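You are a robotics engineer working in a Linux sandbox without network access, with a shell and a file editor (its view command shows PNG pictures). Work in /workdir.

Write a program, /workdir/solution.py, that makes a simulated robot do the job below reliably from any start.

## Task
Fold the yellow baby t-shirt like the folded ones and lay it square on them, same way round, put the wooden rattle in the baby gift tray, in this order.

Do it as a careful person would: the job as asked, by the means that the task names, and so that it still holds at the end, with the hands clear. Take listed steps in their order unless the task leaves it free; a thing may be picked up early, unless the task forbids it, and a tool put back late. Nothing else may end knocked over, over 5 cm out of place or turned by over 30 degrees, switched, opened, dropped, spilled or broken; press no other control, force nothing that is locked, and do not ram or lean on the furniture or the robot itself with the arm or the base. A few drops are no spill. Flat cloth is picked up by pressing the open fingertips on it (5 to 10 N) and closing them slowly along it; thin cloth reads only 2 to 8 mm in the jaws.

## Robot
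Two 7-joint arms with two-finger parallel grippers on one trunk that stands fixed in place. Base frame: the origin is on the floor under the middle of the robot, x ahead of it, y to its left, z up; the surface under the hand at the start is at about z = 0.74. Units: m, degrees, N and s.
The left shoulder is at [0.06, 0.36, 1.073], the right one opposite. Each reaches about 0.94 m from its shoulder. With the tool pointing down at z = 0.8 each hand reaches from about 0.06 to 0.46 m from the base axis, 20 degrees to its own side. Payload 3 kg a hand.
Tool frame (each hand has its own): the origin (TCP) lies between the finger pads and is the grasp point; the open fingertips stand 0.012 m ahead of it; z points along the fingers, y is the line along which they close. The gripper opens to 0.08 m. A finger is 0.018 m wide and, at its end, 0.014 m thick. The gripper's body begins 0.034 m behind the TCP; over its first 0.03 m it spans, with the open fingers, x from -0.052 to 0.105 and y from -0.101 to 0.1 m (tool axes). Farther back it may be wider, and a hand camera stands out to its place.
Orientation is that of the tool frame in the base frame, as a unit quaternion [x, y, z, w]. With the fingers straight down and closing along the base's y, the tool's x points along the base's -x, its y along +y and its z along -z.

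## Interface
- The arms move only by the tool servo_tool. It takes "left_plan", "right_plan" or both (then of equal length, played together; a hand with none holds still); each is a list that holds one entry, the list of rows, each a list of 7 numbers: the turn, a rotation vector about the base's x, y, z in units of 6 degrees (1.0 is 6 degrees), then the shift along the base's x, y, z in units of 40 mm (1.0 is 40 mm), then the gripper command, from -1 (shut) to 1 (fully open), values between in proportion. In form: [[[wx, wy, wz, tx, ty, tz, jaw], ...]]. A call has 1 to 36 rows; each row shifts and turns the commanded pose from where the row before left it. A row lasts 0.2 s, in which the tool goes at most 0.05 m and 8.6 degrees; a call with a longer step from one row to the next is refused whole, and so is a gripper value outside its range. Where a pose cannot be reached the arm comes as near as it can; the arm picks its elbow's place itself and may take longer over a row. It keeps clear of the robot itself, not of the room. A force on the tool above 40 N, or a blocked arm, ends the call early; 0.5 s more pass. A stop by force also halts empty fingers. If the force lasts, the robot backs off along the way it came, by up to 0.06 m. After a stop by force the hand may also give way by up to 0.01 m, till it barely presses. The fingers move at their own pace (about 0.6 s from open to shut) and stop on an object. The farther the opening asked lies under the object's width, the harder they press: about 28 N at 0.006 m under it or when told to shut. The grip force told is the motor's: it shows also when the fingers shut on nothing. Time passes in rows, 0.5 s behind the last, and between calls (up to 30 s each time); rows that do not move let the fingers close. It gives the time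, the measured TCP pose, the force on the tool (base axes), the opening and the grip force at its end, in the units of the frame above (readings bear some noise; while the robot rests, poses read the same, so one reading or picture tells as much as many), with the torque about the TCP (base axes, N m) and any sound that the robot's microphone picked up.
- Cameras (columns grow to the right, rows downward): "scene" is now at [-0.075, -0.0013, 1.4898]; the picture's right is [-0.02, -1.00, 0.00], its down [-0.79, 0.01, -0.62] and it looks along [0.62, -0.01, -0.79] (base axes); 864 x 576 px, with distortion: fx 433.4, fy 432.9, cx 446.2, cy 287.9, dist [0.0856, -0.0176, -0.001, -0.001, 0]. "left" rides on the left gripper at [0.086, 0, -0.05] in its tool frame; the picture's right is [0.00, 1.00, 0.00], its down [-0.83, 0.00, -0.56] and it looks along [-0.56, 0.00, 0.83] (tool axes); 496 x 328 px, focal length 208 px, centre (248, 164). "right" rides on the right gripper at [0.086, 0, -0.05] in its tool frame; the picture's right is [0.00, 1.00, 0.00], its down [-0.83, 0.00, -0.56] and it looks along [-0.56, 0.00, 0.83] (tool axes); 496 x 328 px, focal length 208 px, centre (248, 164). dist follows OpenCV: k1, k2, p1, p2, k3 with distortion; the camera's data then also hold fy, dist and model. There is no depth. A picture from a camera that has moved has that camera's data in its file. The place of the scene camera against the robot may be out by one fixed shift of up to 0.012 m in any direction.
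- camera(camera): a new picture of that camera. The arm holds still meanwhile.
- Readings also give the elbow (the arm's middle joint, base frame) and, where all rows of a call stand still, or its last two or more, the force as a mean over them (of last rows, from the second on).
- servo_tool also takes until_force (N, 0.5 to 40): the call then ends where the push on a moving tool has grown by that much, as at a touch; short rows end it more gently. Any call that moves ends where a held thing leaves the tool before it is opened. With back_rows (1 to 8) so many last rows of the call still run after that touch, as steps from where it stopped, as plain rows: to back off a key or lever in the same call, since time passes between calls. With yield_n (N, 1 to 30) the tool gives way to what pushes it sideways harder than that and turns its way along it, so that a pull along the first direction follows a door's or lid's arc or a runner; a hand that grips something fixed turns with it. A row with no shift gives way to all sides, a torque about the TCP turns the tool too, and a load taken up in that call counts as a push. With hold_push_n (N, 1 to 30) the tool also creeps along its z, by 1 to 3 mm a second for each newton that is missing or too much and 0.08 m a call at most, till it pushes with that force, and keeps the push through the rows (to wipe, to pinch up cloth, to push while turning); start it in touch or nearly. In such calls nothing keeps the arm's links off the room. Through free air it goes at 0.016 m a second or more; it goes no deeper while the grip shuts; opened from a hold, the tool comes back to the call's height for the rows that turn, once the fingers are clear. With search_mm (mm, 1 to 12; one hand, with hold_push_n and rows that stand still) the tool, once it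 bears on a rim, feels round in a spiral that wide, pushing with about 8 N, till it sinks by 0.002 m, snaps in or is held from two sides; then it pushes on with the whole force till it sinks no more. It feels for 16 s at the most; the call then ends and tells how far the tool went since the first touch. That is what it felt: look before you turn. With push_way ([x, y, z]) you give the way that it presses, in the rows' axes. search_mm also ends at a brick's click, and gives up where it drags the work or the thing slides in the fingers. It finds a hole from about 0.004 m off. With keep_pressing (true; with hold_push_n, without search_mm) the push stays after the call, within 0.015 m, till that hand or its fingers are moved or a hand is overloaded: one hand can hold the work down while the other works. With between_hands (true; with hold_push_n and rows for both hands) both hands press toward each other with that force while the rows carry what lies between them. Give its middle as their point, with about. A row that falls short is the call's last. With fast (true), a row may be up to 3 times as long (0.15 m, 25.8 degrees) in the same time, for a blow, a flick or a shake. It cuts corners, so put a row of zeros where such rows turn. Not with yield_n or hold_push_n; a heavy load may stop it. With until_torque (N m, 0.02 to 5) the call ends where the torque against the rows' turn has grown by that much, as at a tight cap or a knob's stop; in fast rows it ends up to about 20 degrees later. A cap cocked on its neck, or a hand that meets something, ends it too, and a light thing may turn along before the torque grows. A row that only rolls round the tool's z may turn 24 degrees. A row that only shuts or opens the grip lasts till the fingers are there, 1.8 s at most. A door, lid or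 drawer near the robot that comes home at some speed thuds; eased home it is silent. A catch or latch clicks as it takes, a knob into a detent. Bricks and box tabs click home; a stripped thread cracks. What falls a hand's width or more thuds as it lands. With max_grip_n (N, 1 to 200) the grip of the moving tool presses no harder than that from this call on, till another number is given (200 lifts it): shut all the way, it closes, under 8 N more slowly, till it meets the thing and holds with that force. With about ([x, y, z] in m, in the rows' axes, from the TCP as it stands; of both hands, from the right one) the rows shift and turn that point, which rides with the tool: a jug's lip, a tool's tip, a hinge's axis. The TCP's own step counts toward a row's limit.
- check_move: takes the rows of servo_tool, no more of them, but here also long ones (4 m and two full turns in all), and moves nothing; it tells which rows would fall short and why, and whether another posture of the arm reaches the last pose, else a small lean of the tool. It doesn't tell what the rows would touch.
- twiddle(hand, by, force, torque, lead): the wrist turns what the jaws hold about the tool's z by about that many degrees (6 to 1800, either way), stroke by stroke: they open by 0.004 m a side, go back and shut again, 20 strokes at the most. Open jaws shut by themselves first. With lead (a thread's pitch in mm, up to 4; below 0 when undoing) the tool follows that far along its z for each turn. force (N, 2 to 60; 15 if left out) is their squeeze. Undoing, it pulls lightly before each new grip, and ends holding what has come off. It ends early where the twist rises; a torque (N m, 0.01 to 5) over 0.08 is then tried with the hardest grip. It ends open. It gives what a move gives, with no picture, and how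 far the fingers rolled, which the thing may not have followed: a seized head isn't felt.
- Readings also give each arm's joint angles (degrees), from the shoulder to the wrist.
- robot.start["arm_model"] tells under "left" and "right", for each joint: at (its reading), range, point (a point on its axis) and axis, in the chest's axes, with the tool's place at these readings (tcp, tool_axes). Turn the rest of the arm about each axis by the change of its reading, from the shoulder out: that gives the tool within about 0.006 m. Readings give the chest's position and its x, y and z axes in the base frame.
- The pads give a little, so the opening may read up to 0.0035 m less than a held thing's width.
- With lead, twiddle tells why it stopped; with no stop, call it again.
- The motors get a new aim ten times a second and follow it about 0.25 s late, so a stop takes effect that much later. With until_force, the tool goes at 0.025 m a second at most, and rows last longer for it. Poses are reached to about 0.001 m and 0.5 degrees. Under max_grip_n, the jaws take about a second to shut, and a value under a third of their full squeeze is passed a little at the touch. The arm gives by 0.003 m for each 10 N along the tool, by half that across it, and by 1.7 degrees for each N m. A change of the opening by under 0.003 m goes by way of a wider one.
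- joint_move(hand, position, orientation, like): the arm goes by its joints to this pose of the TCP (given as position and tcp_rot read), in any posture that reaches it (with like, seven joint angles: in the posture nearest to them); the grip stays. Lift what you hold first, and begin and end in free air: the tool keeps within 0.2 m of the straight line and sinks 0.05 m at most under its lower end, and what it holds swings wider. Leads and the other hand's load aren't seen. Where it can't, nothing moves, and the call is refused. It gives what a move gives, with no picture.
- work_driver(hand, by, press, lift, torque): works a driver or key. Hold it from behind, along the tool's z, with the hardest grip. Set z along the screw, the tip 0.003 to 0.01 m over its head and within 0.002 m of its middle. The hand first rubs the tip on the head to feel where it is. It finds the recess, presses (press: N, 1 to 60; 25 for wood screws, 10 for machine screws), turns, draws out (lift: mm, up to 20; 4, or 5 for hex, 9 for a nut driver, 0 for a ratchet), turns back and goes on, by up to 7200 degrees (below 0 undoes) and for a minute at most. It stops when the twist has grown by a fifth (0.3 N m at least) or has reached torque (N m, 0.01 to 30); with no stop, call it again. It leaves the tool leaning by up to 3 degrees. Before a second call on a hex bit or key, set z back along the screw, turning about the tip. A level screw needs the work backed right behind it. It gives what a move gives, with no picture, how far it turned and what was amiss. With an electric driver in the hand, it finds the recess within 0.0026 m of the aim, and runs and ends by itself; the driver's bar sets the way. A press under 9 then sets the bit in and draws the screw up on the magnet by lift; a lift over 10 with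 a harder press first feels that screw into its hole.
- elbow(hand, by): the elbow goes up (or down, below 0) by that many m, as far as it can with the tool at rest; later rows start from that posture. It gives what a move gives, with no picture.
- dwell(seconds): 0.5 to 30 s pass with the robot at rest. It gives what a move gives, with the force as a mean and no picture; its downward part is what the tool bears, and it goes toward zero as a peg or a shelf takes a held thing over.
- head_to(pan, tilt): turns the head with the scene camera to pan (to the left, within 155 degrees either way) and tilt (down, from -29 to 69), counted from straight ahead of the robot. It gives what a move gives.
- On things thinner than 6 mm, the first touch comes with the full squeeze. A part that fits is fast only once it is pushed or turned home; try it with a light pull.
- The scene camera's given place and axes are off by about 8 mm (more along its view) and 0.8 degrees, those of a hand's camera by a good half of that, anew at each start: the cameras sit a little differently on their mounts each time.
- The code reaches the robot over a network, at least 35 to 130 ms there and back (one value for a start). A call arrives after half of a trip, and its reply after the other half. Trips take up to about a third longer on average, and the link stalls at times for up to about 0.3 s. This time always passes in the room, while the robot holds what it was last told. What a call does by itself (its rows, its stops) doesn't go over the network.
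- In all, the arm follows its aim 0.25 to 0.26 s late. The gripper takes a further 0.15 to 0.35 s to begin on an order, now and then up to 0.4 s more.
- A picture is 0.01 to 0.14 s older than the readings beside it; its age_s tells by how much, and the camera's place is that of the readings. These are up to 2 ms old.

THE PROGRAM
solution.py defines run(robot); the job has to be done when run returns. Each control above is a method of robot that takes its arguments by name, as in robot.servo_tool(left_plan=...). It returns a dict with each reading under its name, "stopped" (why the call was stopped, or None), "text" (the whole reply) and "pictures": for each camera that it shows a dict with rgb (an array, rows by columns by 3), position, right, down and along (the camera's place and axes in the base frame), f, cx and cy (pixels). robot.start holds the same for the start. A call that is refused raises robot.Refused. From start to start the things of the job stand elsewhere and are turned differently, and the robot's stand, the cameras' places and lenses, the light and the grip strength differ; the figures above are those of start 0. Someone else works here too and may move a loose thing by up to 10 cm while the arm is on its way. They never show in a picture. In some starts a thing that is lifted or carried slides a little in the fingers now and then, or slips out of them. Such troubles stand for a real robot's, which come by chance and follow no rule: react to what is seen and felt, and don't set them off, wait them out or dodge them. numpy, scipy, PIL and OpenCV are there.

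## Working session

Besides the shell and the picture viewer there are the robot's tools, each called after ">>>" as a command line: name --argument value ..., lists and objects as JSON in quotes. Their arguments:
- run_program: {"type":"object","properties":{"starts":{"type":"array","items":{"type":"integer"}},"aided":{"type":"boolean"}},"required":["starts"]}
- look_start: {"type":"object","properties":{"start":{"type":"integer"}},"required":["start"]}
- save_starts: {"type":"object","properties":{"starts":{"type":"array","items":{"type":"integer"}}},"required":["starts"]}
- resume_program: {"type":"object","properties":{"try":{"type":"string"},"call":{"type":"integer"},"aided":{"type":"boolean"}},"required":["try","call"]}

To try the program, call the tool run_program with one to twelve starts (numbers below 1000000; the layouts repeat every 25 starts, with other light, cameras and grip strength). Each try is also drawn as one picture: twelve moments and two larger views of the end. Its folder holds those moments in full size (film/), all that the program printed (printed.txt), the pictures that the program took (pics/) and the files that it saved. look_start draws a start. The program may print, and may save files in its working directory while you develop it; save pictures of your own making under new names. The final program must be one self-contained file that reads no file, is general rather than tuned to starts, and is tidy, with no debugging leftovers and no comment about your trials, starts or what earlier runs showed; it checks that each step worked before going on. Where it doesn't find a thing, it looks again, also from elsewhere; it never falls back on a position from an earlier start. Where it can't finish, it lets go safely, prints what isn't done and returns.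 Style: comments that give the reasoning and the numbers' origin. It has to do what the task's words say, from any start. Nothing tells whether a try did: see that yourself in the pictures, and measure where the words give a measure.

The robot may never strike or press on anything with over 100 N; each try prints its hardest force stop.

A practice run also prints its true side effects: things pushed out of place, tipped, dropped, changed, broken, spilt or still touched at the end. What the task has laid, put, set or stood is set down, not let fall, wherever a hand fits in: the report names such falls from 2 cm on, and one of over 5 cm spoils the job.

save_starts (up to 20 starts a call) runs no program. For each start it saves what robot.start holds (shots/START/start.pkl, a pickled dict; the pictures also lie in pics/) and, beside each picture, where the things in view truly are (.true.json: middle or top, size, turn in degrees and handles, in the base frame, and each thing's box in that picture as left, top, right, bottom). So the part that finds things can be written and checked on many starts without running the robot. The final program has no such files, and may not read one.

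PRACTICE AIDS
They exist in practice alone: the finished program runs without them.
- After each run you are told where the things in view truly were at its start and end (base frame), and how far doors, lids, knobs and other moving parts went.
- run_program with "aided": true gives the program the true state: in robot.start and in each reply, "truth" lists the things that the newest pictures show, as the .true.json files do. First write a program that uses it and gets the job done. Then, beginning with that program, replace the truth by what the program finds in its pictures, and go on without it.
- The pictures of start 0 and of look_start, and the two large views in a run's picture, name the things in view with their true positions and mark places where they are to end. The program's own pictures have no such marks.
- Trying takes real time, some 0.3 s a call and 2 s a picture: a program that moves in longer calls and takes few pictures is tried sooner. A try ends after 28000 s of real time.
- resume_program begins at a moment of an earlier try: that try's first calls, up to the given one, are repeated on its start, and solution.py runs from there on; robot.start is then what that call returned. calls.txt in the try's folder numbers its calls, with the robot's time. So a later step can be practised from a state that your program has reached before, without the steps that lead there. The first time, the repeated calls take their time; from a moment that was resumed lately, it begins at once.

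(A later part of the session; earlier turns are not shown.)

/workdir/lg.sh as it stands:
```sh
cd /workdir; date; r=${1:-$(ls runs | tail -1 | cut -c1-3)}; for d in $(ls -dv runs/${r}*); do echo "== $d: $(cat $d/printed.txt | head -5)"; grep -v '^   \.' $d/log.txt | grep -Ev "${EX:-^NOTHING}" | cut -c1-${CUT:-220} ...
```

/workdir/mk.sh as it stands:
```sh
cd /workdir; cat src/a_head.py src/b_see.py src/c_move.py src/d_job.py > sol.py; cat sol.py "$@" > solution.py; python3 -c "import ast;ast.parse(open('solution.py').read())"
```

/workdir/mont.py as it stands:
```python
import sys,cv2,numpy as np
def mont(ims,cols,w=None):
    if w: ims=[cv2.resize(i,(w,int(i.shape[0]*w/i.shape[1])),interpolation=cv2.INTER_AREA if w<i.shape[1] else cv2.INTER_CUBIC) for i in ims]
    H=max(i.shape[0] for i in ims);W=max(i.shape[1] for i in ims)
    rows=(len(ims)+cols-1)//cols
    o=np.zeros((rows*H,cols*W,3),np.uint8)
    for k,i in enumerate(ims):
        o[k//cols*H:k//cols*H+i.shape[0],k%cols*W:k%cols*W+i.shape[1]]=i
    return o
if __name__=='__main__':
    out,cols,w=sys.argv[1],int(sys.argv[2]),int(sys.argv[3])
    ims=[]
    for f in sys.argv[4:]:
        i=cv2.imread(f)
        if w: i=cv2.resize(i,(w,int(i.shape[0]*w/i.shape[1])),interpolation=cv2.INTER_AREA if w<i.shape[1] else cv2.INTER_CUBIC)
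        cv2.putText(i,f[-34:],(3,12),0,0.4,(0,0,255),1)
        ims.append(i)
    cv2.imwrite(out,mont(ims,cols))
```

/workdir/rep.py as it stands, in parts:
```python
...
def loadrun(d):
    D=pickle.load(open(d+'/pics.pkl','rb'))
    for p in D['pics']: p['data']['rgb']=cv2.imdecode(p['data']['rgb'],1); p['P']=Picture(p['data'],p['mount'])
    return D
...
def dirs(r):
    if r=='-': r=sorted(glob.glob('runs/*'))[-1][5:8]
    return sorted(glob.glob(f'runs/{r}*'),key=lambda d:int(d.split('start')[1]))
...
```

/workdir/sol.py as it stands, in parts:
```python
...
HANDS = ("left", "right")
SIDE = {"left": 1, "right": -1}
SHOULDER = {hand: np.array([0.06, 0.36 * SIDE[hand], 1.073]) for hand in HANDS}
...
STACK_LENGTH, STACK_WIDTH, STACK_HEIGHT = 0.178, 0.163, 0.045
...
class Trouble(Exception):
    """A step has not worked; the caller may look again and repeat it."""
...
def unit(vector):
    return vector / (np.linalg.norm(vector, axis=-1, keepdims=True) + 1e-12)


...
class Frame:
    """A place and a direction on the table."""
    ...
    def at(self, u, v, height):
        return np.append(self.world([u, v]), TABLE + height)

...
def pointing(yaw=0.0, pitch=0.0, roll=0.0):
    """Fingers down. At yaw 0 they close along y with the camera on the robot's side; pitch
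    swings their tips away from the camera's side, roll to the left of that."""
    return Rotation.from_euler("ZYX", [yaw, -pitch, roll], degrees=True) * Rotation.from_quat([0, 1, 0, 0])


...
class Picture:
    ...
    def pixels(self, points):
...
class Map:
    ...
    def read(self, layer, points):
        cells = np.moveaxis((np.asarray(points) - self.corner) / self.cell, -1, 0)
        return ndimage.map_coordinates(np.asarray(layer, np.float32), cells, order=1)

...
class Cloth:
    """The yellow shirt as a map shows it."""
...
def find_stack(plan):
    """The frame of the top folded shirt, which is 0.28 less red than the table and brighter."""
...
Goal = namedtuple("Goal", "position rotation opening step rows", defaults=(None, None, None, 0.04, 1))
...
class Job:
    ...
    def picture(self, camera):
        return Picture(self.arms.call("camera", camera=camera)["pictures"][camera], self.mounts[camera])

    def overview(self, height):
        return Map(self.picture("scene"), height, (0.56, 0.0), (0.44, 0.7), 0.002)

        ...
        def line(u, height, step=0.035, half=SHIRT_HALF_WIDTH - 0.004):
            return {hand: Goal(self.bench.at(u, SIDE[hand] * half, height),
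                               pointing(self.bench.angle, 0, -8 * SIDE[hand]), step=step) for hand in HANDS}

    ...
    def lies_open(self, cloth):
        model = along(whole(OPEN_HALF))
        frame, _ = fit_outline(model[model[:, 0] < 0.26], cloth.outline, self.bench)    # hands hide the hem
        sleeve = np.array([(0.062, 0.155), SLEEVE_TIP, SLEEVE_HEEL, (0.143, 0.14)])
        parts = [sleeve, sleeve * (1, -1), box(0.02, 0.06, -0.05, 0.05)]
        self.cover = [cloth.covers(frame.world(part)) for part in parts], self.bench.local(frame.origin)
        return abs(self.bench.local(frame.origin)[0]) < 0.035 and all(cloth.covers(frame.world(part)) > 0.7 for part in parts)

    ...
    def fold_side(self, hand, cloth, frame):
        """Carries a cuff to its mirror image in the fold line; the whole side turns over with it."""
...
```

```bash
cd /workdir; cat > ed.py <<'E'
def rep(f,*pairs):
    f='src/'+{'a':'a_head','b':'b_see','c':'c_move','d':'d_job','z':'z_dev'}[f]+'.py'; s=open(f).read()
    for a,b in zip(pairs[::2],pairs[1::2]):
        if isinstance(a,tuple):
            assert s.count(a[0])==1,(a[0],s.count(a[0])); i=s.index(a[0]); j=s.index(a[1],i+1) if a[1] else len(s); s=s[:i]+b+s[j:]
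        else:
            assert s.count(a)==1,(a,s.count(a)); s=s.replace(a,b)
    open(f,'w').write(s)
E
python3 - <<'E'
from ed import rep
rep('d','''        return {hand: Goal(frame.at(u, SIDE[hand] * half, height),
                           pointing(frame.angle - 90 * SIDE[hand], 11, SIDE[hand] * lean), opening, step) for hand in HANDS}''',
'''        across = np.clip(40 * frame.origin[1], -5.5, 5.5)       # the arm that reaches across leans more
        return {hand: Goal(frame.at(u, SIDE[hand] * half, height),
                           pointing(frame.angle - 90 * SIDE[hand], 16.5 - SIDE[hand] * across, SIDE[hand] * lean), opening, step) for hand in HANDS}''',
'''still, hold_push_n=8)''','''still, hold_push_n=8, max_grip_n=20)''',
'''        rough = find_stack(self.overview(STACK_HEIGHT))
''','''        plan = self.overview(STACK_HEIGHT)
        rough = find_stack(plan)
''',
'''self.stack.origin, 0.3), self.stack)
''','''self.stack.origin, 0.3), self.stack)
        # Turn the scene camera's view so that it shows the stack where the hand's camera does.
        seen, true = (unit(frame.at(0, 0, STACK_HEIGHT) - plan.picture.position) for frame in (rough, self.stack))
        self.mounts["scene"] = self.mounts["scene"] + np.append(np.cross(seen, true) @ plan.picture.axes, np.zeros(3))
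''',
'''    def fold_side(self, hand, cloth, frame):''','''    def fold_side(self, which, cloth, frame):''',
'''        side = SIDE[hand]
        cuff =''','''        hand, side = "right", SIDE[which]
        cuff =''',
'''line(0.04, 0.1))
''','''line(0.04, 0.1))
            self.picture("scene")
''',
'''line(-0.02, 0.38))
''','''line(-0.02, 0.38))
            self.picture("scene")
''',
'for _ in range(6):','for _ in range(3):',
'''        else:
            raise Trouble("the shirt does not fall open")
''','',
'''            if self.lies_open(Cloth(self.overview(0.005))):''','''            if self.lies_open(Cloth(self.overview(0.005))) or _ == 2:''',
'side * (v - 0.008)','side * (v - 0.011)',
)
rep('b','''0.015), pointing()) for hand in HANDS)''','''0.015), pointing(frame.angle - 90 * SIDE[hand], 15)) for hand in HANDS)
        cramp = 0.29 - min(np.linalg.norm(frame.origin - SHOULDER[hand][:2]) for hand in HANDS)''',
'''stretch + 0.01)''','''stretch + 0.01, 2 * cramp)''')
E
bash mk.sh src/z_dev.py; python3 t6.py | awk '{print $1,$7}' | tr '\n' ' '
```

```text
0 F(0.350,-0.180,0.0) 1 F(0.393,-0.206,9.0) 2 F(0.360,-0.080,0.0) 3 F(0.372,-0.293,15.0) 4 F(0.350,-0.200,1.5) 5 F(0.345,-0.310,12.0) 6 F(0.346,-0.319,13.5) 7 F(0.347,-0.359,18.0) 8 F(0.340,-0.190,1.5) 9 F(0.320,-0.245,0.0) 10 F(0.330,-0.256,4.5) 11 F(0.347,-0.339,15.0) 12 F(0.335,-0.261,6.0) 13 F(0.343,-0.300,10.5) 14 F(0.336,-0.276,7.5) 
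```

>>> run_program --starts '[0,1,2,5,6,7]'

```text
start 0: the program ran to its end; ended at 277 s after 125 calls; force stops 0; side effects: none; picture: runs/025_start0/film.png
truly, at the start (base frame, m): yellow baby t-shirt middle [0.489, -0.143, 0.761], its own corners (two of the hem, then the upper outer ends) [[0.415, -0.211, 0.742], [0.467, -0.204, 0.761], [0.567, -0.237, 0.743], [0.467, -0.045, 0.741]], the middle of its top edge [0.569, -0.186, 0.748], 26% lying open; wooden rattle middle [0.734, 0.141, 0.76], turned -70.0 degrees; tray top [0.482, 0.197, 0.745], turned -91.0 degrees; folded baby t-shirt middle [0.537, 0.195, 0.775], turned -90.0 degrees; long lavender rose middle [0.696, 0.368, 0.754], turned 180.0 degrees; folded baby t-shirt middle [0.537, 0.194, 0.755], turned -91.0 degrees; short lavender rose middle [0.574, 0.412, 0.754], turned 0.0 degrees; long lavender rose middle [0.696, 0.457, 0.754], turned 180.0 degrees; baby gift tray middle [0.482, 0.197, 0.751], turned -91.0 degrees; handle peg middle [0.565, -0.531, 0.771], turned -90.0 degrees; short lavender rose middle [0.574, 0.502, 0.754], turned 0.0 degrees; peg block middle [0.565, -0.555, 0.757], turned -90.0 degrees; handle peg middle [0.565, -0.579, 0.771], turned -90.0 degrees; short divider middle [0.675, -0.555, 0.768], turned 0.0 degrees; long divider middle [0.75, -0.519, 0.768], turned 0.0 degrees; short lavender rose middle [0.575, 0.562, 0.754], turned 0.0 degrees
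truly, at the end (base frame, m): yellow baby t-shirt middle [0.534, 0.214, 0.792], its own corners (two of the hem, then the upper outer ends) [[0.572, 0.286, 0.75], [0.525, 0.12, 0.787], [0.556, 0.115, 0.786], [0.592, 0.28, 0.765]], the middle of its top edge [0.637, 0.195, 0.772], 40% lying open; wooden rattle middle [0.356, 0.2, 0.765], turned -91.0 degrees; tray top [0.482, 0.197, 0.745], turned -91.0 degrees; handle peg middle [0.565, -0.531, 0.771], turned -90.0 degrees; handle peg middle [0.565, -0.579, 0.771], turned -90.0 degrees; long lavender rose middle [0.696, 0.457, 0.754], turned 180.0 degrees; peg block middle [0.565, -0.555, 0.757], turned -90.0 degrees; long lavender rose middle [0.696, 0.368, 0.754], turned 180.0 degrees; eight-sided vase middle [0.55, 0.74, 0.84], turned -68.0 degrees; short divider middle [0.675, -0.555, 0.768], turned 0.0 degrees; short lavender rose middle [0.574, 0.502, 0.754], turned 0.0 degrees; short lavender rose middle [0.575, 0.562, 0.754], turned 0.0 degrees; short lavender rose middle [0.574, 0.412, 0.754], turned 0.0 degrees; stem grid middle [0.392, 0.74, 0.774], turned -68.0 degrees; short lavender rose middle [0.575, 0.622, 0.754], turned 0.0 degrees; long divider middle [0.75, -0.519, 0.768], turned 0.0 degrees

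start 1: the program ran to its end; ended at 238 s after 111 calls; force stops 0; side effects: none; picture: runs/025_start1/film.png
truly, at the start (base frame, m): yellow baby t-shirt middle [0.587, -0.08, 0.761], its own corners (two of the hem, then the upper outer ends) [[0.524, -0.158, 0.742], [0.575, -0.144, 0.761], [0.679, -0.161, 0.743], [0.551, 0.013, 0.741]], the middle of its top edge [0.673, -0.111, 0.748], 27% lying open; wooden rattle middle [0.831, 0.087, 0.76], turned 116.0 degrees; tray top [0.583, 0.189, 0.745], turned -97.0 degrees; folded baby t-shirt middle [0.637, 0.181, 0.775], turned -96.0 degrees; long lavender rose middle [0.796, 0.368, 0.754], turned 180.0 degrees; baby gift tray middle [0.583, 0.189, 0.751], turned -97.0 degrees; folded baby t-shirt middle [0.637, 0.176, 0.755], turned -97.0 degrees; long lavender rose middle [0.796, 0.457, 0.754], turned 180.0 degrees; short lavender rose middle [0.674, 0.412, 0.754], turned 0.0 degrees; short lavender rose middle [0.674, 0.502, 0.754], turned 0.0 degrees; short lavender rose middle [0.675, 0.562, 0.754], turned 0.0 degrees
truly, at the end (base frame, m): yellow baby t-shirt middle [0.643, 0.189, 0.798], its own corners (two of the hem, then the upper outer ends) [[0.705, 0.264, 0.759], [0.631, 0.114, 0.787], [0.687, 0.158, 0.786], [0.713, 0.195, 0.786]], the middle of its top edge [0.731, 0.162, 0.771], 34% lying open; wooden rattle middle [0.459, 0.222, 0.765], turned 82.0 degrees; tray top [0.583, 0.189, 0.745], turned -97.0 degrees; handle peg middle [0.665, -0.531, 0.771], turned -90.0 degrees; handle peg middle [0.665, -0.579, 0.771], turned -90.0 degrees; long lavender rose middle [0.796, 0.457, 0.754], turned 180.0 degrees; peg block middle [0.665, -0.555, 0.757], turned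 -90.0 degrees; stem grid middle [0.492, 0.74, 0.774], turned -68.0 degrees; long lavender rose middle [0.796, 0.368, 0.754], turned 180.0 degrees; eight-sided vase middle [0.65, 0.74, 0.84], turned -68.0 degrees; short divider middle [0.775, -0.555, 0.768], turned 0.0 degrees; short lavender rose middle [0.674, 0.502, 0.754], turned 0.0 degrees; short lavender rose middle [0.675, 0.562, 0.754], turned 0.0 degrees; short lavender rose middle [0.674, 0.412, 0.754], turned 0.0 degrees; short lavender rose middle [0.675, 0.622, 0.754], turned 0.0 degrees

start 2: the program ran to its end; ended at 266 s after 126 calls; force stops 0; side effects: none; picture: runs/025_start2/film.png
truly, at the start (base frame, m): yellow baby t-shirt middle [0.453, 0.011, 0.761], its own corners (two of the hem, then the upper outer ends) [[0.389, -0.066, 0.742], [0.44, -0.053, 0.761], [0.544, -0.071, 0.743], [0.418, 0.105, 0.741]], the middle of its top edge [0.539, -0.02, 0.748], 26% lying open; wooden rattle middle [0.784, 0.337, 0.76], turned -87.0 degrees; tray top [0.482, 0.29, 0.745], turned -82.0 degrees; long lavender rose middle [0.646, 0.518, 0.754], turned 180.0 degrees; folded baby t-shirt middle [0.536, 0.296, 0.775], turned -81.0 degrees; long lavender rose middle [0.646, 0.607, 0.754], turned 180.0 degrees; folded baby t-shirt middle [0.538, 0.302, 0.755], turned -82.0 degrees; baby gift tray middle [0.482, 0.29, 0.751], turned -82.0 degrees; short lavender rose middle [0.524, 0.562, 0.754], turned 0.0 degrees; short lavender rose middle [0.524, 0.652, 0.754], turned 0.0 degrees; short lavender rose middle [0.524, 0.712, 0.754], turned 0.0 degrees
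truly, at the end (base frame, m): yellow baby t-shirt middle [0.537, 0.3, 0.796], its own corners (two of the hem, then the upper outer ends) [[0.572, 0.384, 0.78], [0.524, 0.23, 0.786], [0.595, 0.269, 0.786], [0.588, 0.354, 0.789]], the middle of its top edge [0.631, 0.306, 0.764], 35% lying open; wooden rattle middle [0.359, 0.27, 0.765], turned -81.0 degrees; tray top [0.482, 0.29, 0.745], turned -82.0 degrees; handle peg middle [0.515, -0.429, 0.771], turned -90.0 degrees; long lavender rose middle [0.646, 0.518, 0.754], turned 180.0 degrees; handle peg middle [0.515, -0.381, 0.771], turned -90.0 degrees; peg block middle [0.515, -0.405, 0.757], turned -90.0 degrees; long lavender rose middle [0.646, 0.607, 0.754], turned 180.0 degrees; short lavender rose middle [0.524, 0.562, 0.754], turned 0.0 degrees; short divider middle [0.625, -0.405, 0.768], turned 0.0 degrees; folded baby t-shirt middle [0.536, 0.296, 0.775], turned -81.0 degrees; folded baby t-shirt middle [0.538, 0.302, 0.755], turned -82.0 degrees; baby gift tray middle [0.482, 0.29, 0.751], turned -82.0 degrees; short lavender rose middle [0.524, 0.652, 0.754], turned 0.0 degrees; short divider middle [0.7, -0.441, 0.768], turned 0.0 degrees; long divider middle [0.7, -0.369, 0.768], turned 0.0 degrees

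start 5: the program ran to its end; ended at 265 s after 124 calls; force stops 0; side effects: none; picture: runs/025_start5/film.png
truly, at the start (base frame, m): yellow baby t-shirt middle [0.516, -0.098, 0.762], its own corners (two of the hem, then the upper outer ends) [[0.433, -0.16, 0.742], [0.488, -0.157, 0.76], [0.585, -0.201, 0.743], [0.505, 0.001, 0.755]], the middle of its top edge [0.591, -0.153, 0.749], 26% lying open; wooden rattle middle [0.8, 0.051, 0.76], turned 61.0 degrees; tray top [0.47, 0.103, 0.745], turned -70.0 degrees; folded baby t-shirt middle [0.522, 0.121, 0.775], turned -69.0 degrees; short lavender rose middle [0.524, 0.362, 0.754], turned 0.0 degrees; folded baby t-shirt middle [0.522, 0.127, 0.755], turned -70.0 degrees; long lavender rose middle [0.646, 0.318, 0.754], turned 180.0 degrees; handle peg middle [0.515, -0.581, 0.771], turned -90.0 degrees; baby gift tray middle [0.47, 0.103, 0.751], turned -70.0 degrees; long lavender rose middle [0.646, 0.407, 0.754], turned 180.0 degrees; short lavender rose middle [0.524, 0.452, 0.754], turned 0.0 degrees; short divider middle [0.625, -0.605, 0.768], turned 0.0 degrees; peg block middle [0.515, -0.605, 0.757], turned -90.0 degrees; handle peg middle [0.515, -0.629, 0.771], turned -90.0 degrees; long divider middle [0.7, -0.569, 0.768], turned 0.0 degrees; short lavender rose middle [0.525, 0.512, 0.754], turned 0.0 degrees
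truly, at the end (base frame, m): yellow baby t-shirt middle [0.508, 0.126, 0.795], its own corners (two of the hem, then the upper outer ends) [[0.514, 0.207, 0.75], [0.53, 0.076, 0.787], [0.585, 0.068, 0.789], [0.544, 0.143, 0.792]], the middle of its top edge [0.608, 0.164, 0.783], 38% lying open; wooden rattle middle [0.348, 0.069, 0.765], turned 112.0 degrees; handle peg middle [0.515, -0.581, 0.771], turned -90.0 degrees; eight-sided vase middle [0.5, 0.69, 0.84], turned -68.0 degrees; handle peg middle [0.515, -0.629, 0.771], turned -90.0 degrees; long lavender rose middle [0.646, 0.407, 0.754], turned 180.0 degrees; peg block middle [0.515, -0.605, 0.757], turned -90.0 degrees; short lavender rose middle [0.525, 0.512, 0.754], turned 0.0 degrees; short lavender rose middle [0.524, 0.452, 0.754], turned 0.0 degrees; short lavender rose middle [0.525, 0.572, 0.754], turned 0.0 degrees; long lavender rose middle [0.646, 0.318, 0.754], turned 180.0 degrees; short divider middle [0.625, -0.605, 0.768], turned 0.0 degrees; stem grid middle [0.342, 0.69, 0.774], turned -68.0 degrees; short lavender rose middle [0.524, 0.362, 0.754], turned 0.0 degrees; long divider middle [0.7, -0.569, 0.768], turned 0.0 degrees; short divider middle [0.7, -0.641, 0.768], turned 0.0 degrees

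start 6: the program ran to its end; ended at 102 s after 55 calls; force stops 0; side effects: none; picture: runs/025_start6/film.png
truly, at the start (base frame, m): yellow baby t-shirt middle [0.467, -0.231, 0.761], its own corners (two of the hem, then the upper outer ends) [[0.44, -0.328, 0.742], [0.481, -0.295, 0.761], [0.583, -0.27, 0.743], [0.397, -0.16, 0.741]], the middle of its top edge [0.558, -0.226, 0.748], 27% lying open; wooden rattle middle [0.739, 0.199, 0.76], turned 69.0 degrees; tray top [0.463, 0.083, 0.745], turned -86.0 degrees; folded baby t-shirt middle [0.518, 0.085, 0.775], turned -86.0 degrees; long lavender rose middle [0.646, 0.318, 0.754], turned 180.0 degrees; folded baby t-shirt middle [0.52, 0.088, 0.755], turned -87.0 degrees; baby gift tray middle [0.463, 0.083, 0.751], turned -86.0 degrees; long lavender rose middle [0.646, 0.407, 0.754], turned 180.0 degrees; short lavender rose middle [0.524, 0.362, 0.754], turned 0.0 degrees; short lavender rose middle [0.524, 0.452, 0.754], turned 0.0 degrees; handle peg middle [0.515, -0.581, 0.771], turned -90.0 degrees; short lavender rose middle [0.524, 0.512, 0.754], turned 0.0 degrees; long divider middle [0.7, -0.569, 0.768], turned 0.0 degrees; short divider middle [0.625, -0.605, 0.768], turned 0.0 degrees
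truly, at the end (base frame, m): yellow baby t-shirt middle [0.503, -0.293, 0.744], its own corners (two of the hem, then the upper outer ends) [[0.645, -0.139, 0.75], [0.694, -0.374, 0.742], [0.458, -0.504, 0.742], [0.386, -0.111, 0.748]], the middle of its top edge [0.351, -0.324, 0.742], 96% lying open; wooden rattle middle [0.739, 0.199, 0.76], turned 69.0 degrees; tray top [0.463, 0.083, 0.745], turned -86.0 degrees; handle peg middle [0.515, -0.581, 0.771], turned -90.0 degrees; eight-sided vase middle [0.5, 0.69, 0.84], turned -67.0 degrees; handle peg middle [0.515, -0.629, 0.771], turned -90.0 degrees; long lavender rose middle [0.646, 0.407, 0.754], turned 180.0 degrees; peg block middle [0.515, -0.605, 0.757], turned -90.0 degrees; short lavender rose middle [0.524, 0.512, 0.754], turned 0.0 degrees; short lavender rose middle [0.524, 0.452, 0.754], turned 0.0 degrees; short lavender rose middle [0.524, 0.572, 0.754], turned 0.0 degrees; short divider middle [0.625, -0.605, 0.768], turned 0.0 degrees; long lavender rose middle [0.646, 0.318, 0.754], turned 180.0 degrees; stem grid middle [0.342, 0.69, 0.774], turned -67.0 degrees; short lavender rose middle [0.524, 0.362, 0.754], turned 0.0 degrees; long divider middle [0.7, -0.569, 0.768], turned 0.0 degrees
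Not done: the yellow shirt is not in view

start 7: the program ran to its end; ended at 266 s after 124 calls; force stops 0; side effects: none; picture: runs/025_start7/film.png
truly, at the start (base frame, m): yellow baby t-shirt middle [0.407, -0.243, 0.761], its own corners (two of the hem, then the upper outer ends) [[0.346, -0.323, 0.742], [0.397, -0.307, 0.761], [0.501, -0.322, 0.743], [0.369, -0.151, 0.741]], the middle of its top edge [0.494, -0.271, 0.748], 27% lying open; wooden rattle middle [0.759, 0.045, 0.76], turned 145.0 degrees; tray top [0.451, 0.044, 0.745], turned -87.0 degrees; short lavender rose middle [0.524, 0.262, 0.754], turned 0.0 degrees; folded baby t-shirt middle [0.506, 0.045, 0.775], turned -87.0 degrees; long lavender rose middle [0.646, 0.218, 0.754], turned 180.0 degrees; folded baby t-shirt middle [0.508, 0.047, 0.755], turned -88.0 degrees; short lavender rose middle [0.524, 0.352, 0.754], turned 0.0 degrees; long lavender rose middle [0.646, 0.307, 0.754], turned 180.0 degrees; baby gift tray middle [0.451, 0.044, 0.751], turned -87.0 degrees; short lavender rose middle [0.524, 0.412, 0.754], turned 0.0 degrees; short lavender rose middle [0.524, 0.472, 0.754], turned 0.0 degrees
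truly, at the end (base frame, m): yellow baby t-shirt middle [0.499, 0.046, 0.795], its own corners (two of the hem, then the upper outer ends) [[0.533, 0.148, 0.748], [0.525, -0.05, 0.787], [0.552, -0.011, 0.788], [0.539, 0.098, 0.786]], the middle of its top edge [0.604, 0.04, 0.773], 37% lying open; wooden rattle middle [0.326, 0.047, 0.765], turned 93.0 degrees; eight-sided vase middle [0.5, 0.59, 0.84], turned -67.0 degrees; stem grid middle [0.342, 0.59, 0.774], turned -67.0 degrees; handle peg middle [0.515, -0.681, 0.771], turned -90.0 degrees; short lavender rose middle [0.524, 0.472, 0.754], turned 0.0 degrees; short lavender rose middle [0.524, 0.412, 0.754], turned 0.0 degrees; long lavender rose middle [0.646, 0.307, 0.754], turned 180.0 degrees; handle peg middle [0.515, -0.729, 0.771], turned -90.0 degrees; peg block middle [0.515, -0.705, 0.757], turned -90.0 degrees; short lavender rose middle [0.524, 0.352, 0.754], turned 0.0 degrees; short divider middle [0.625, -0.705, 0.768], turned 0.0 degrees; bow collar middle [0.68, 0.59, 0.755], turned 90.0 degrees; long lavender rose middle [0.646, 0.218, 0.754], turned 180.0 degrees; long divider middle [0.7, -0.669, 0.768], turned 0.0 degrees; short lavender rose middle [0.524, 0.262, 0.754], turned 0.0 degrees
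```

```bash
cd /workdir; EX='survey|spread|^ +[~^]|File|self\.' bash lg.sh; python3 rep.py - 220
```

```text
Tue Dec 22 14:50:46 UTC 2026
== runs/025_start0: 
  bench F(0.350,-0.180,0.0) stack F(0.535,0.195,-1.7) tray F(0.481,0.197,-0.7)
  pinched 31 ('l', 0.7556, 0.0039, 17.4) ('r', 0.7561, 0.0035, 17.4)
> 38 lay_out F(0.240,-0.167,-5.9)
  pinched 43 ('l', 0.7548, 0.0028, 17.2) ('r', 0.7548, 0.0033, 17.9)
  open False ([0.854614412136536, 0.21813403416557162, 1.0], array([ 0.003, -0.007]))
  open False ([0.929471032745592, 0.20954907161803712, 1.0], array([ 0.003, -0.008]))
  open False ([0.9534574468085106, 0.22681704260651628, 1.0], array([ 0.003, -0.004]))
> 68 fold_side right F(0.344,-0.184,1.4)
  pinched 72 ('r', 0.7569, 0.0031, 17.0)
> 76 fold_side left F(0.343,-0.185,1.4)
  pinched 80 ('r', 0.7543, 0.0034, 14.8)
> 84 fold_up F(0.342,-0.182,2.6)
  pinched 89 ('l', 0.7594, 0.0031, 16.5) ('r', 0.7557, 0.0023, 18.6)
> 91 carry F(0.342,-0.182,2.6)
  pinched 104 ('l', 0.7608, 0.0022, 17.4) ('r', 0.757, 0.0047, 15.6)
> 110 rattle
END 125 real 646
== runs/025_start1: 
  bench F(0.403,-0.200,9.0) stack F(0.635,0.181,-8.1) tray F(0.583,0.190,-7.1)
  pinched 31 ('l', 0.7553, 0.0034, 20.6) ('r', 0.7555, 0.0037, 20.6)
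> 38 lay_out F(0.290,-0.189,0.8)
  pinched 43 ('l', 0.7545, 0.0025, 22.0) ('r', 0.7547, 0.0026, 21.2)
  open True ([0.7623261694058154, 0.9948051948051948, 1.0], array([-0.003, -0.004]))
> 54 fold_side right F(0.396,-0.205,9.8)
  pinched 58 ('r', 0.7548, 0.002, 20.4)
> 62 fold_side left F(0.396,-0.208,8.0)
  pinched 66 ('r', 0.7552, 0.0029, 20.7)
> 70 fold_up F(0.394,-0.208,7.9)
  pinched 75 ('l', 0.7584, 0.0028, 21.6) ('r', 0.7562, 0.0023, 21.9)
> 77 carry F(0.394,-0.208,7.9)
  pinched 89 ('l', 0.7607, 0.002, 21.8) ('r', 0.7591, 0.0051, 22.3)
> 96 rattle
END 111 real 510
== runs/025_start2: 
  bench F(0.360,-0.080,0.0) stack F(0.535,0.296,7.1) tray F(0.481,0.291,8.1)
  pinched 31 ('l', 0.7553, 0.0039, 18.9) ('r', 0.7554, 0.0036, 19.4)
> 38 lay_out F(0.250,-0.090,-2.8)
  pinched 43 ('l', 0.7548, 0.0025, 19.0) ('r', 0.7547, 0.0031, 19.1)
  open False ([0.9284818067754078, 0.3116710875331565, 1.0], array([-0.005, -0.004]))
  open False ([0.9757653061224489, 0.5135834411384217, 1.0], array([-0.005,  0.003]))
  open False ([0.21100917431192662, 0.4896373056994819, 1.0], array([-0.003, -0.001]))
> 68 fold_side right F(0.352,-0.081,0.8)
  pinched 72 ('r', 0.7568, 0.0032, 19.9)
> 76 fold_side left F(0.350,-0.085,1.3)
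  pinched 80 ('r', 0.7565, 0.0025, 19.6)
> 84 fold_up F(0.347,-0.089,-0.1)
  pinched 89 ('l', 0.7566, 0.002, 19.0) ('r', 0.7559, 0.0022, 19.1)
> 91 carry F(0.347,-0.089,-0.1)
  pinched 105 ('l', 0.7582, 0.0022, 19.6) ('r', 0.7584, 0.0029, 19.7)
> 111 rattle
END 126 real 604
== runs/025_start5: 
  bench F(0.345,-0.310,12.0) stack F(0.521,0.120,19.3) tray F(0.471,0.103,20.3)
  pinched 31 ('l', 0.7558, 0.0033, 17.3) ('r', 0.7559, 0.0037, 17.4)
> 38 lay_out F(0.229,-0.311,8.7)
  pinched 43 ('l', 0.7545, 0.0026, 15.8) ('r', 0.7547, 0.0034, 17.5)
  open False ([0.9586983729662077, 0.3761348897535668, 1.0], array([-0.   , -0.008]))
  open False ([0.9834394904458599, 0.5219072164948454, 1.0], array([-0.   , -0.009]))
  open False ([0.49290322580645163, 0.412532637075718, 1.0], array([ 0.   , -0.012]))
> 68 fold_side right F(0.342,-0.322,14.2)
  pinched 72 ('r', 0.7562, 0.0023, 16.9)
> 76 fold_side left F(0.343,-0.331,16.0)
  pinched 80 ('r', 0.7545, 0.0021, 17.8)
> 84 fold_up F(0.341,-0.326,19.1)
  pinched 89 ('l', 0.7585, 0.0035, 17.7) ('r', 0.7558, 0.0021, 17.2)
> 91 carry F(0.341,-0.326,19.1)
  pinched 103 ('l', 0.7622, 0.0059, 17.3) ('r', 0.7573, 0.0037, 17.6)
> 109 rattle
END 124 real 637
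== runs/025_start6: Not done: the yellow shirt is not in view
  bench F(0.346,-0.319,13.5) stack F(0.517,0.085,3.5) tray F(0.463,0.084,3.5)
  pinched 31 ('l', 0.7555, 0.0039, 19.7) ('r', 0.7552, 0.0036, 19.0)
> 38 lay_out F(0.243,-0.327,7.9)
  pinched 43 ('l', 0.7546, 0.0026, 19.6) ('r', 0.7548, 0.0038, 19.9)
TROUBLE 50 lay_out the yellow shirt is not in view
END 55 real 264
== runs/025_start7: 
  bench F(0.347,-0.359,16.5) stack F(0.506,0.044,1.7) tray F(0.452,0.044,2.7)
  pinched 31 ('l', 0.7553, 0.0038, 18.4) ('r', 0.7557, 0.0039, 19.9)
> 38 lay_out F(0.238,-0.361,9.3)
  pinched 43 ('l', 0.7545, 0.0024, 18.4) ('r', 0.7547, 0.0033, 18.4)
  open False ([0.9407313997477932, 0.6623376623376623, 1.0], array([-0.005, -0.009]))
  open False ([0.1981981981981982, 0.5889328063241107, 1.0], array([-0.005, -0.011]))
  open False ([0.3015463917525773, 0.5899094437257438, 1.0], array([-0.007, -0.014]))
> 68 fold_side right F(0.341,-0.370,17.7)
  pinched 72 ('r', 0.7575, 0.0033, 18.8)
> 76 fold_side left F(0.338,-0.367,17.0)
  pinched 80 ('r', 0.7567, 0.003, 16.9)
> 84 fold_up F(0.338,-0.375,20.7)
  pinched 89 ('l', 0.7571, 0.0028, 18.3) ('r', 0.7555, 0.0032, 18.3)
> 91 carry F(0.338,-0.375,20.7)
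  pinched 103 ('l', 0.7608, 0.0035, 16.5) ('r', 0.7595, 0.0037, 18.3)
> 109 rattle
END 124 real 655
```

View /workdir/v/c.jpg

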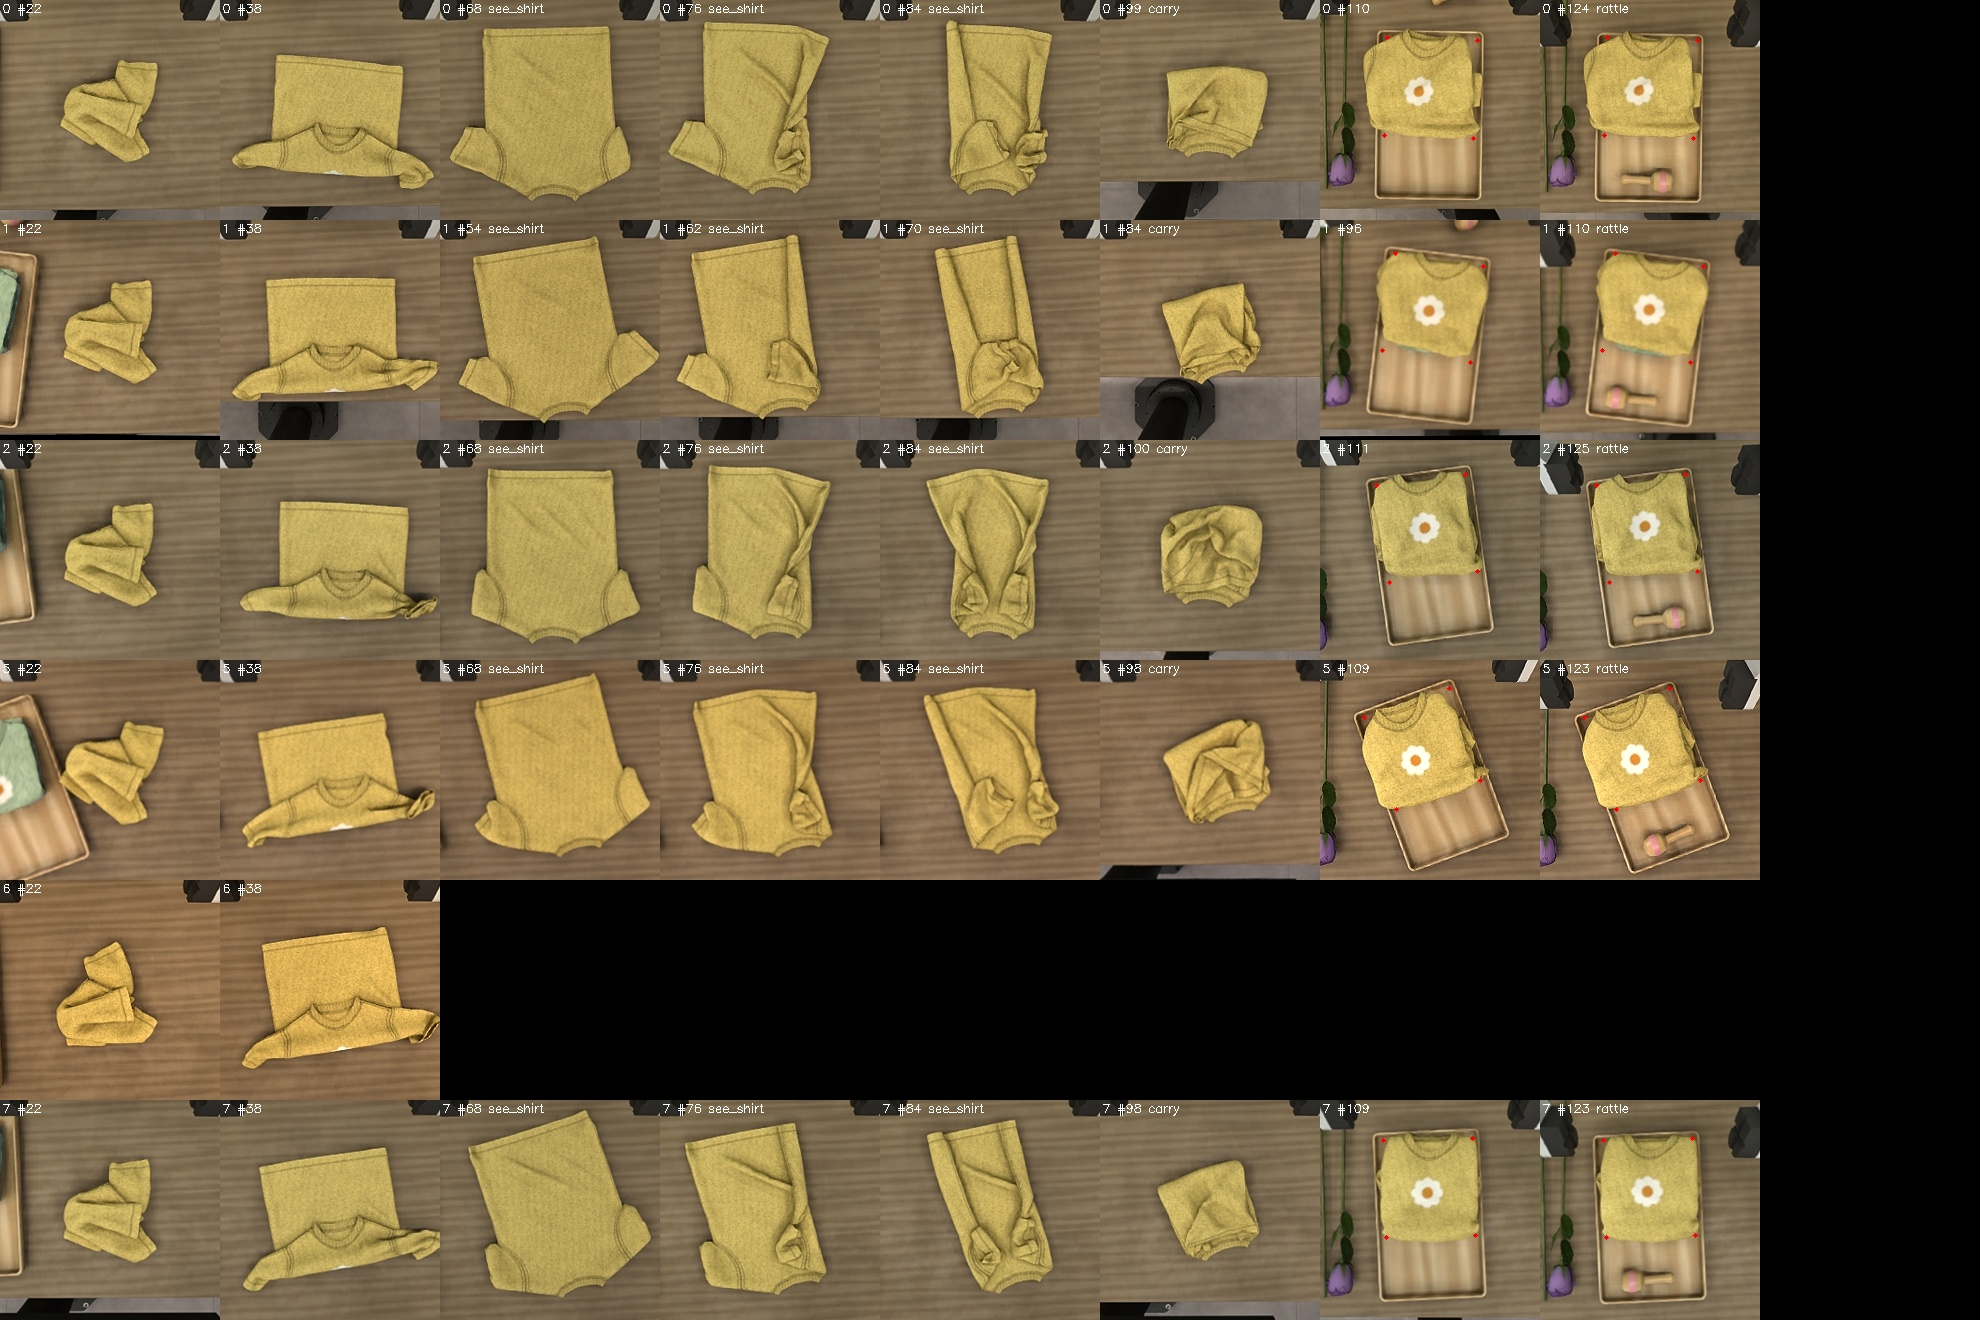

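```bash
cd /workdir; cat > t7.py <<'E'
from rep import *
rows=[]
for d in dirs(sys.argv[1]):
    if d.split('start')[1] not in sys.argv[2].split(','): continue
    D=loadrun(d); b=Frame(*D['job']['bench']); ims=[]
    for k,p in enumerate([p for p in D['pics'] if p['tag']=='lay_out' and p['cam']=='scene'][:6]):
        x,y=p['P'].pixels(b.at(0.0,0,0.15) if k%3==1 else b.at(0.2,0,0)); 
        im=cv2.resize(cv2.getRectSubPix(p['data']['rgb'],(280,240),(float(x),float(y)))[:,:,::-1],(315,270),interpolation=cv2.INTER_CUBIC)
        im=np.clip(im*(100/np.median(im[...,1])),0,255).astype(np.uint8)
        cv2.putText(im,'%s #%d'%(d.split('start')[1],p['n']),(2,12),0,0.4,(0,0,255),1); ims.append(im)
    rows.append(mont(ims,6))
cv2.imwrite('v/c.jpg',np.vstack(rows))
E
python3 t7.py 025 0,2,6,1
```

```text
(no output)
```

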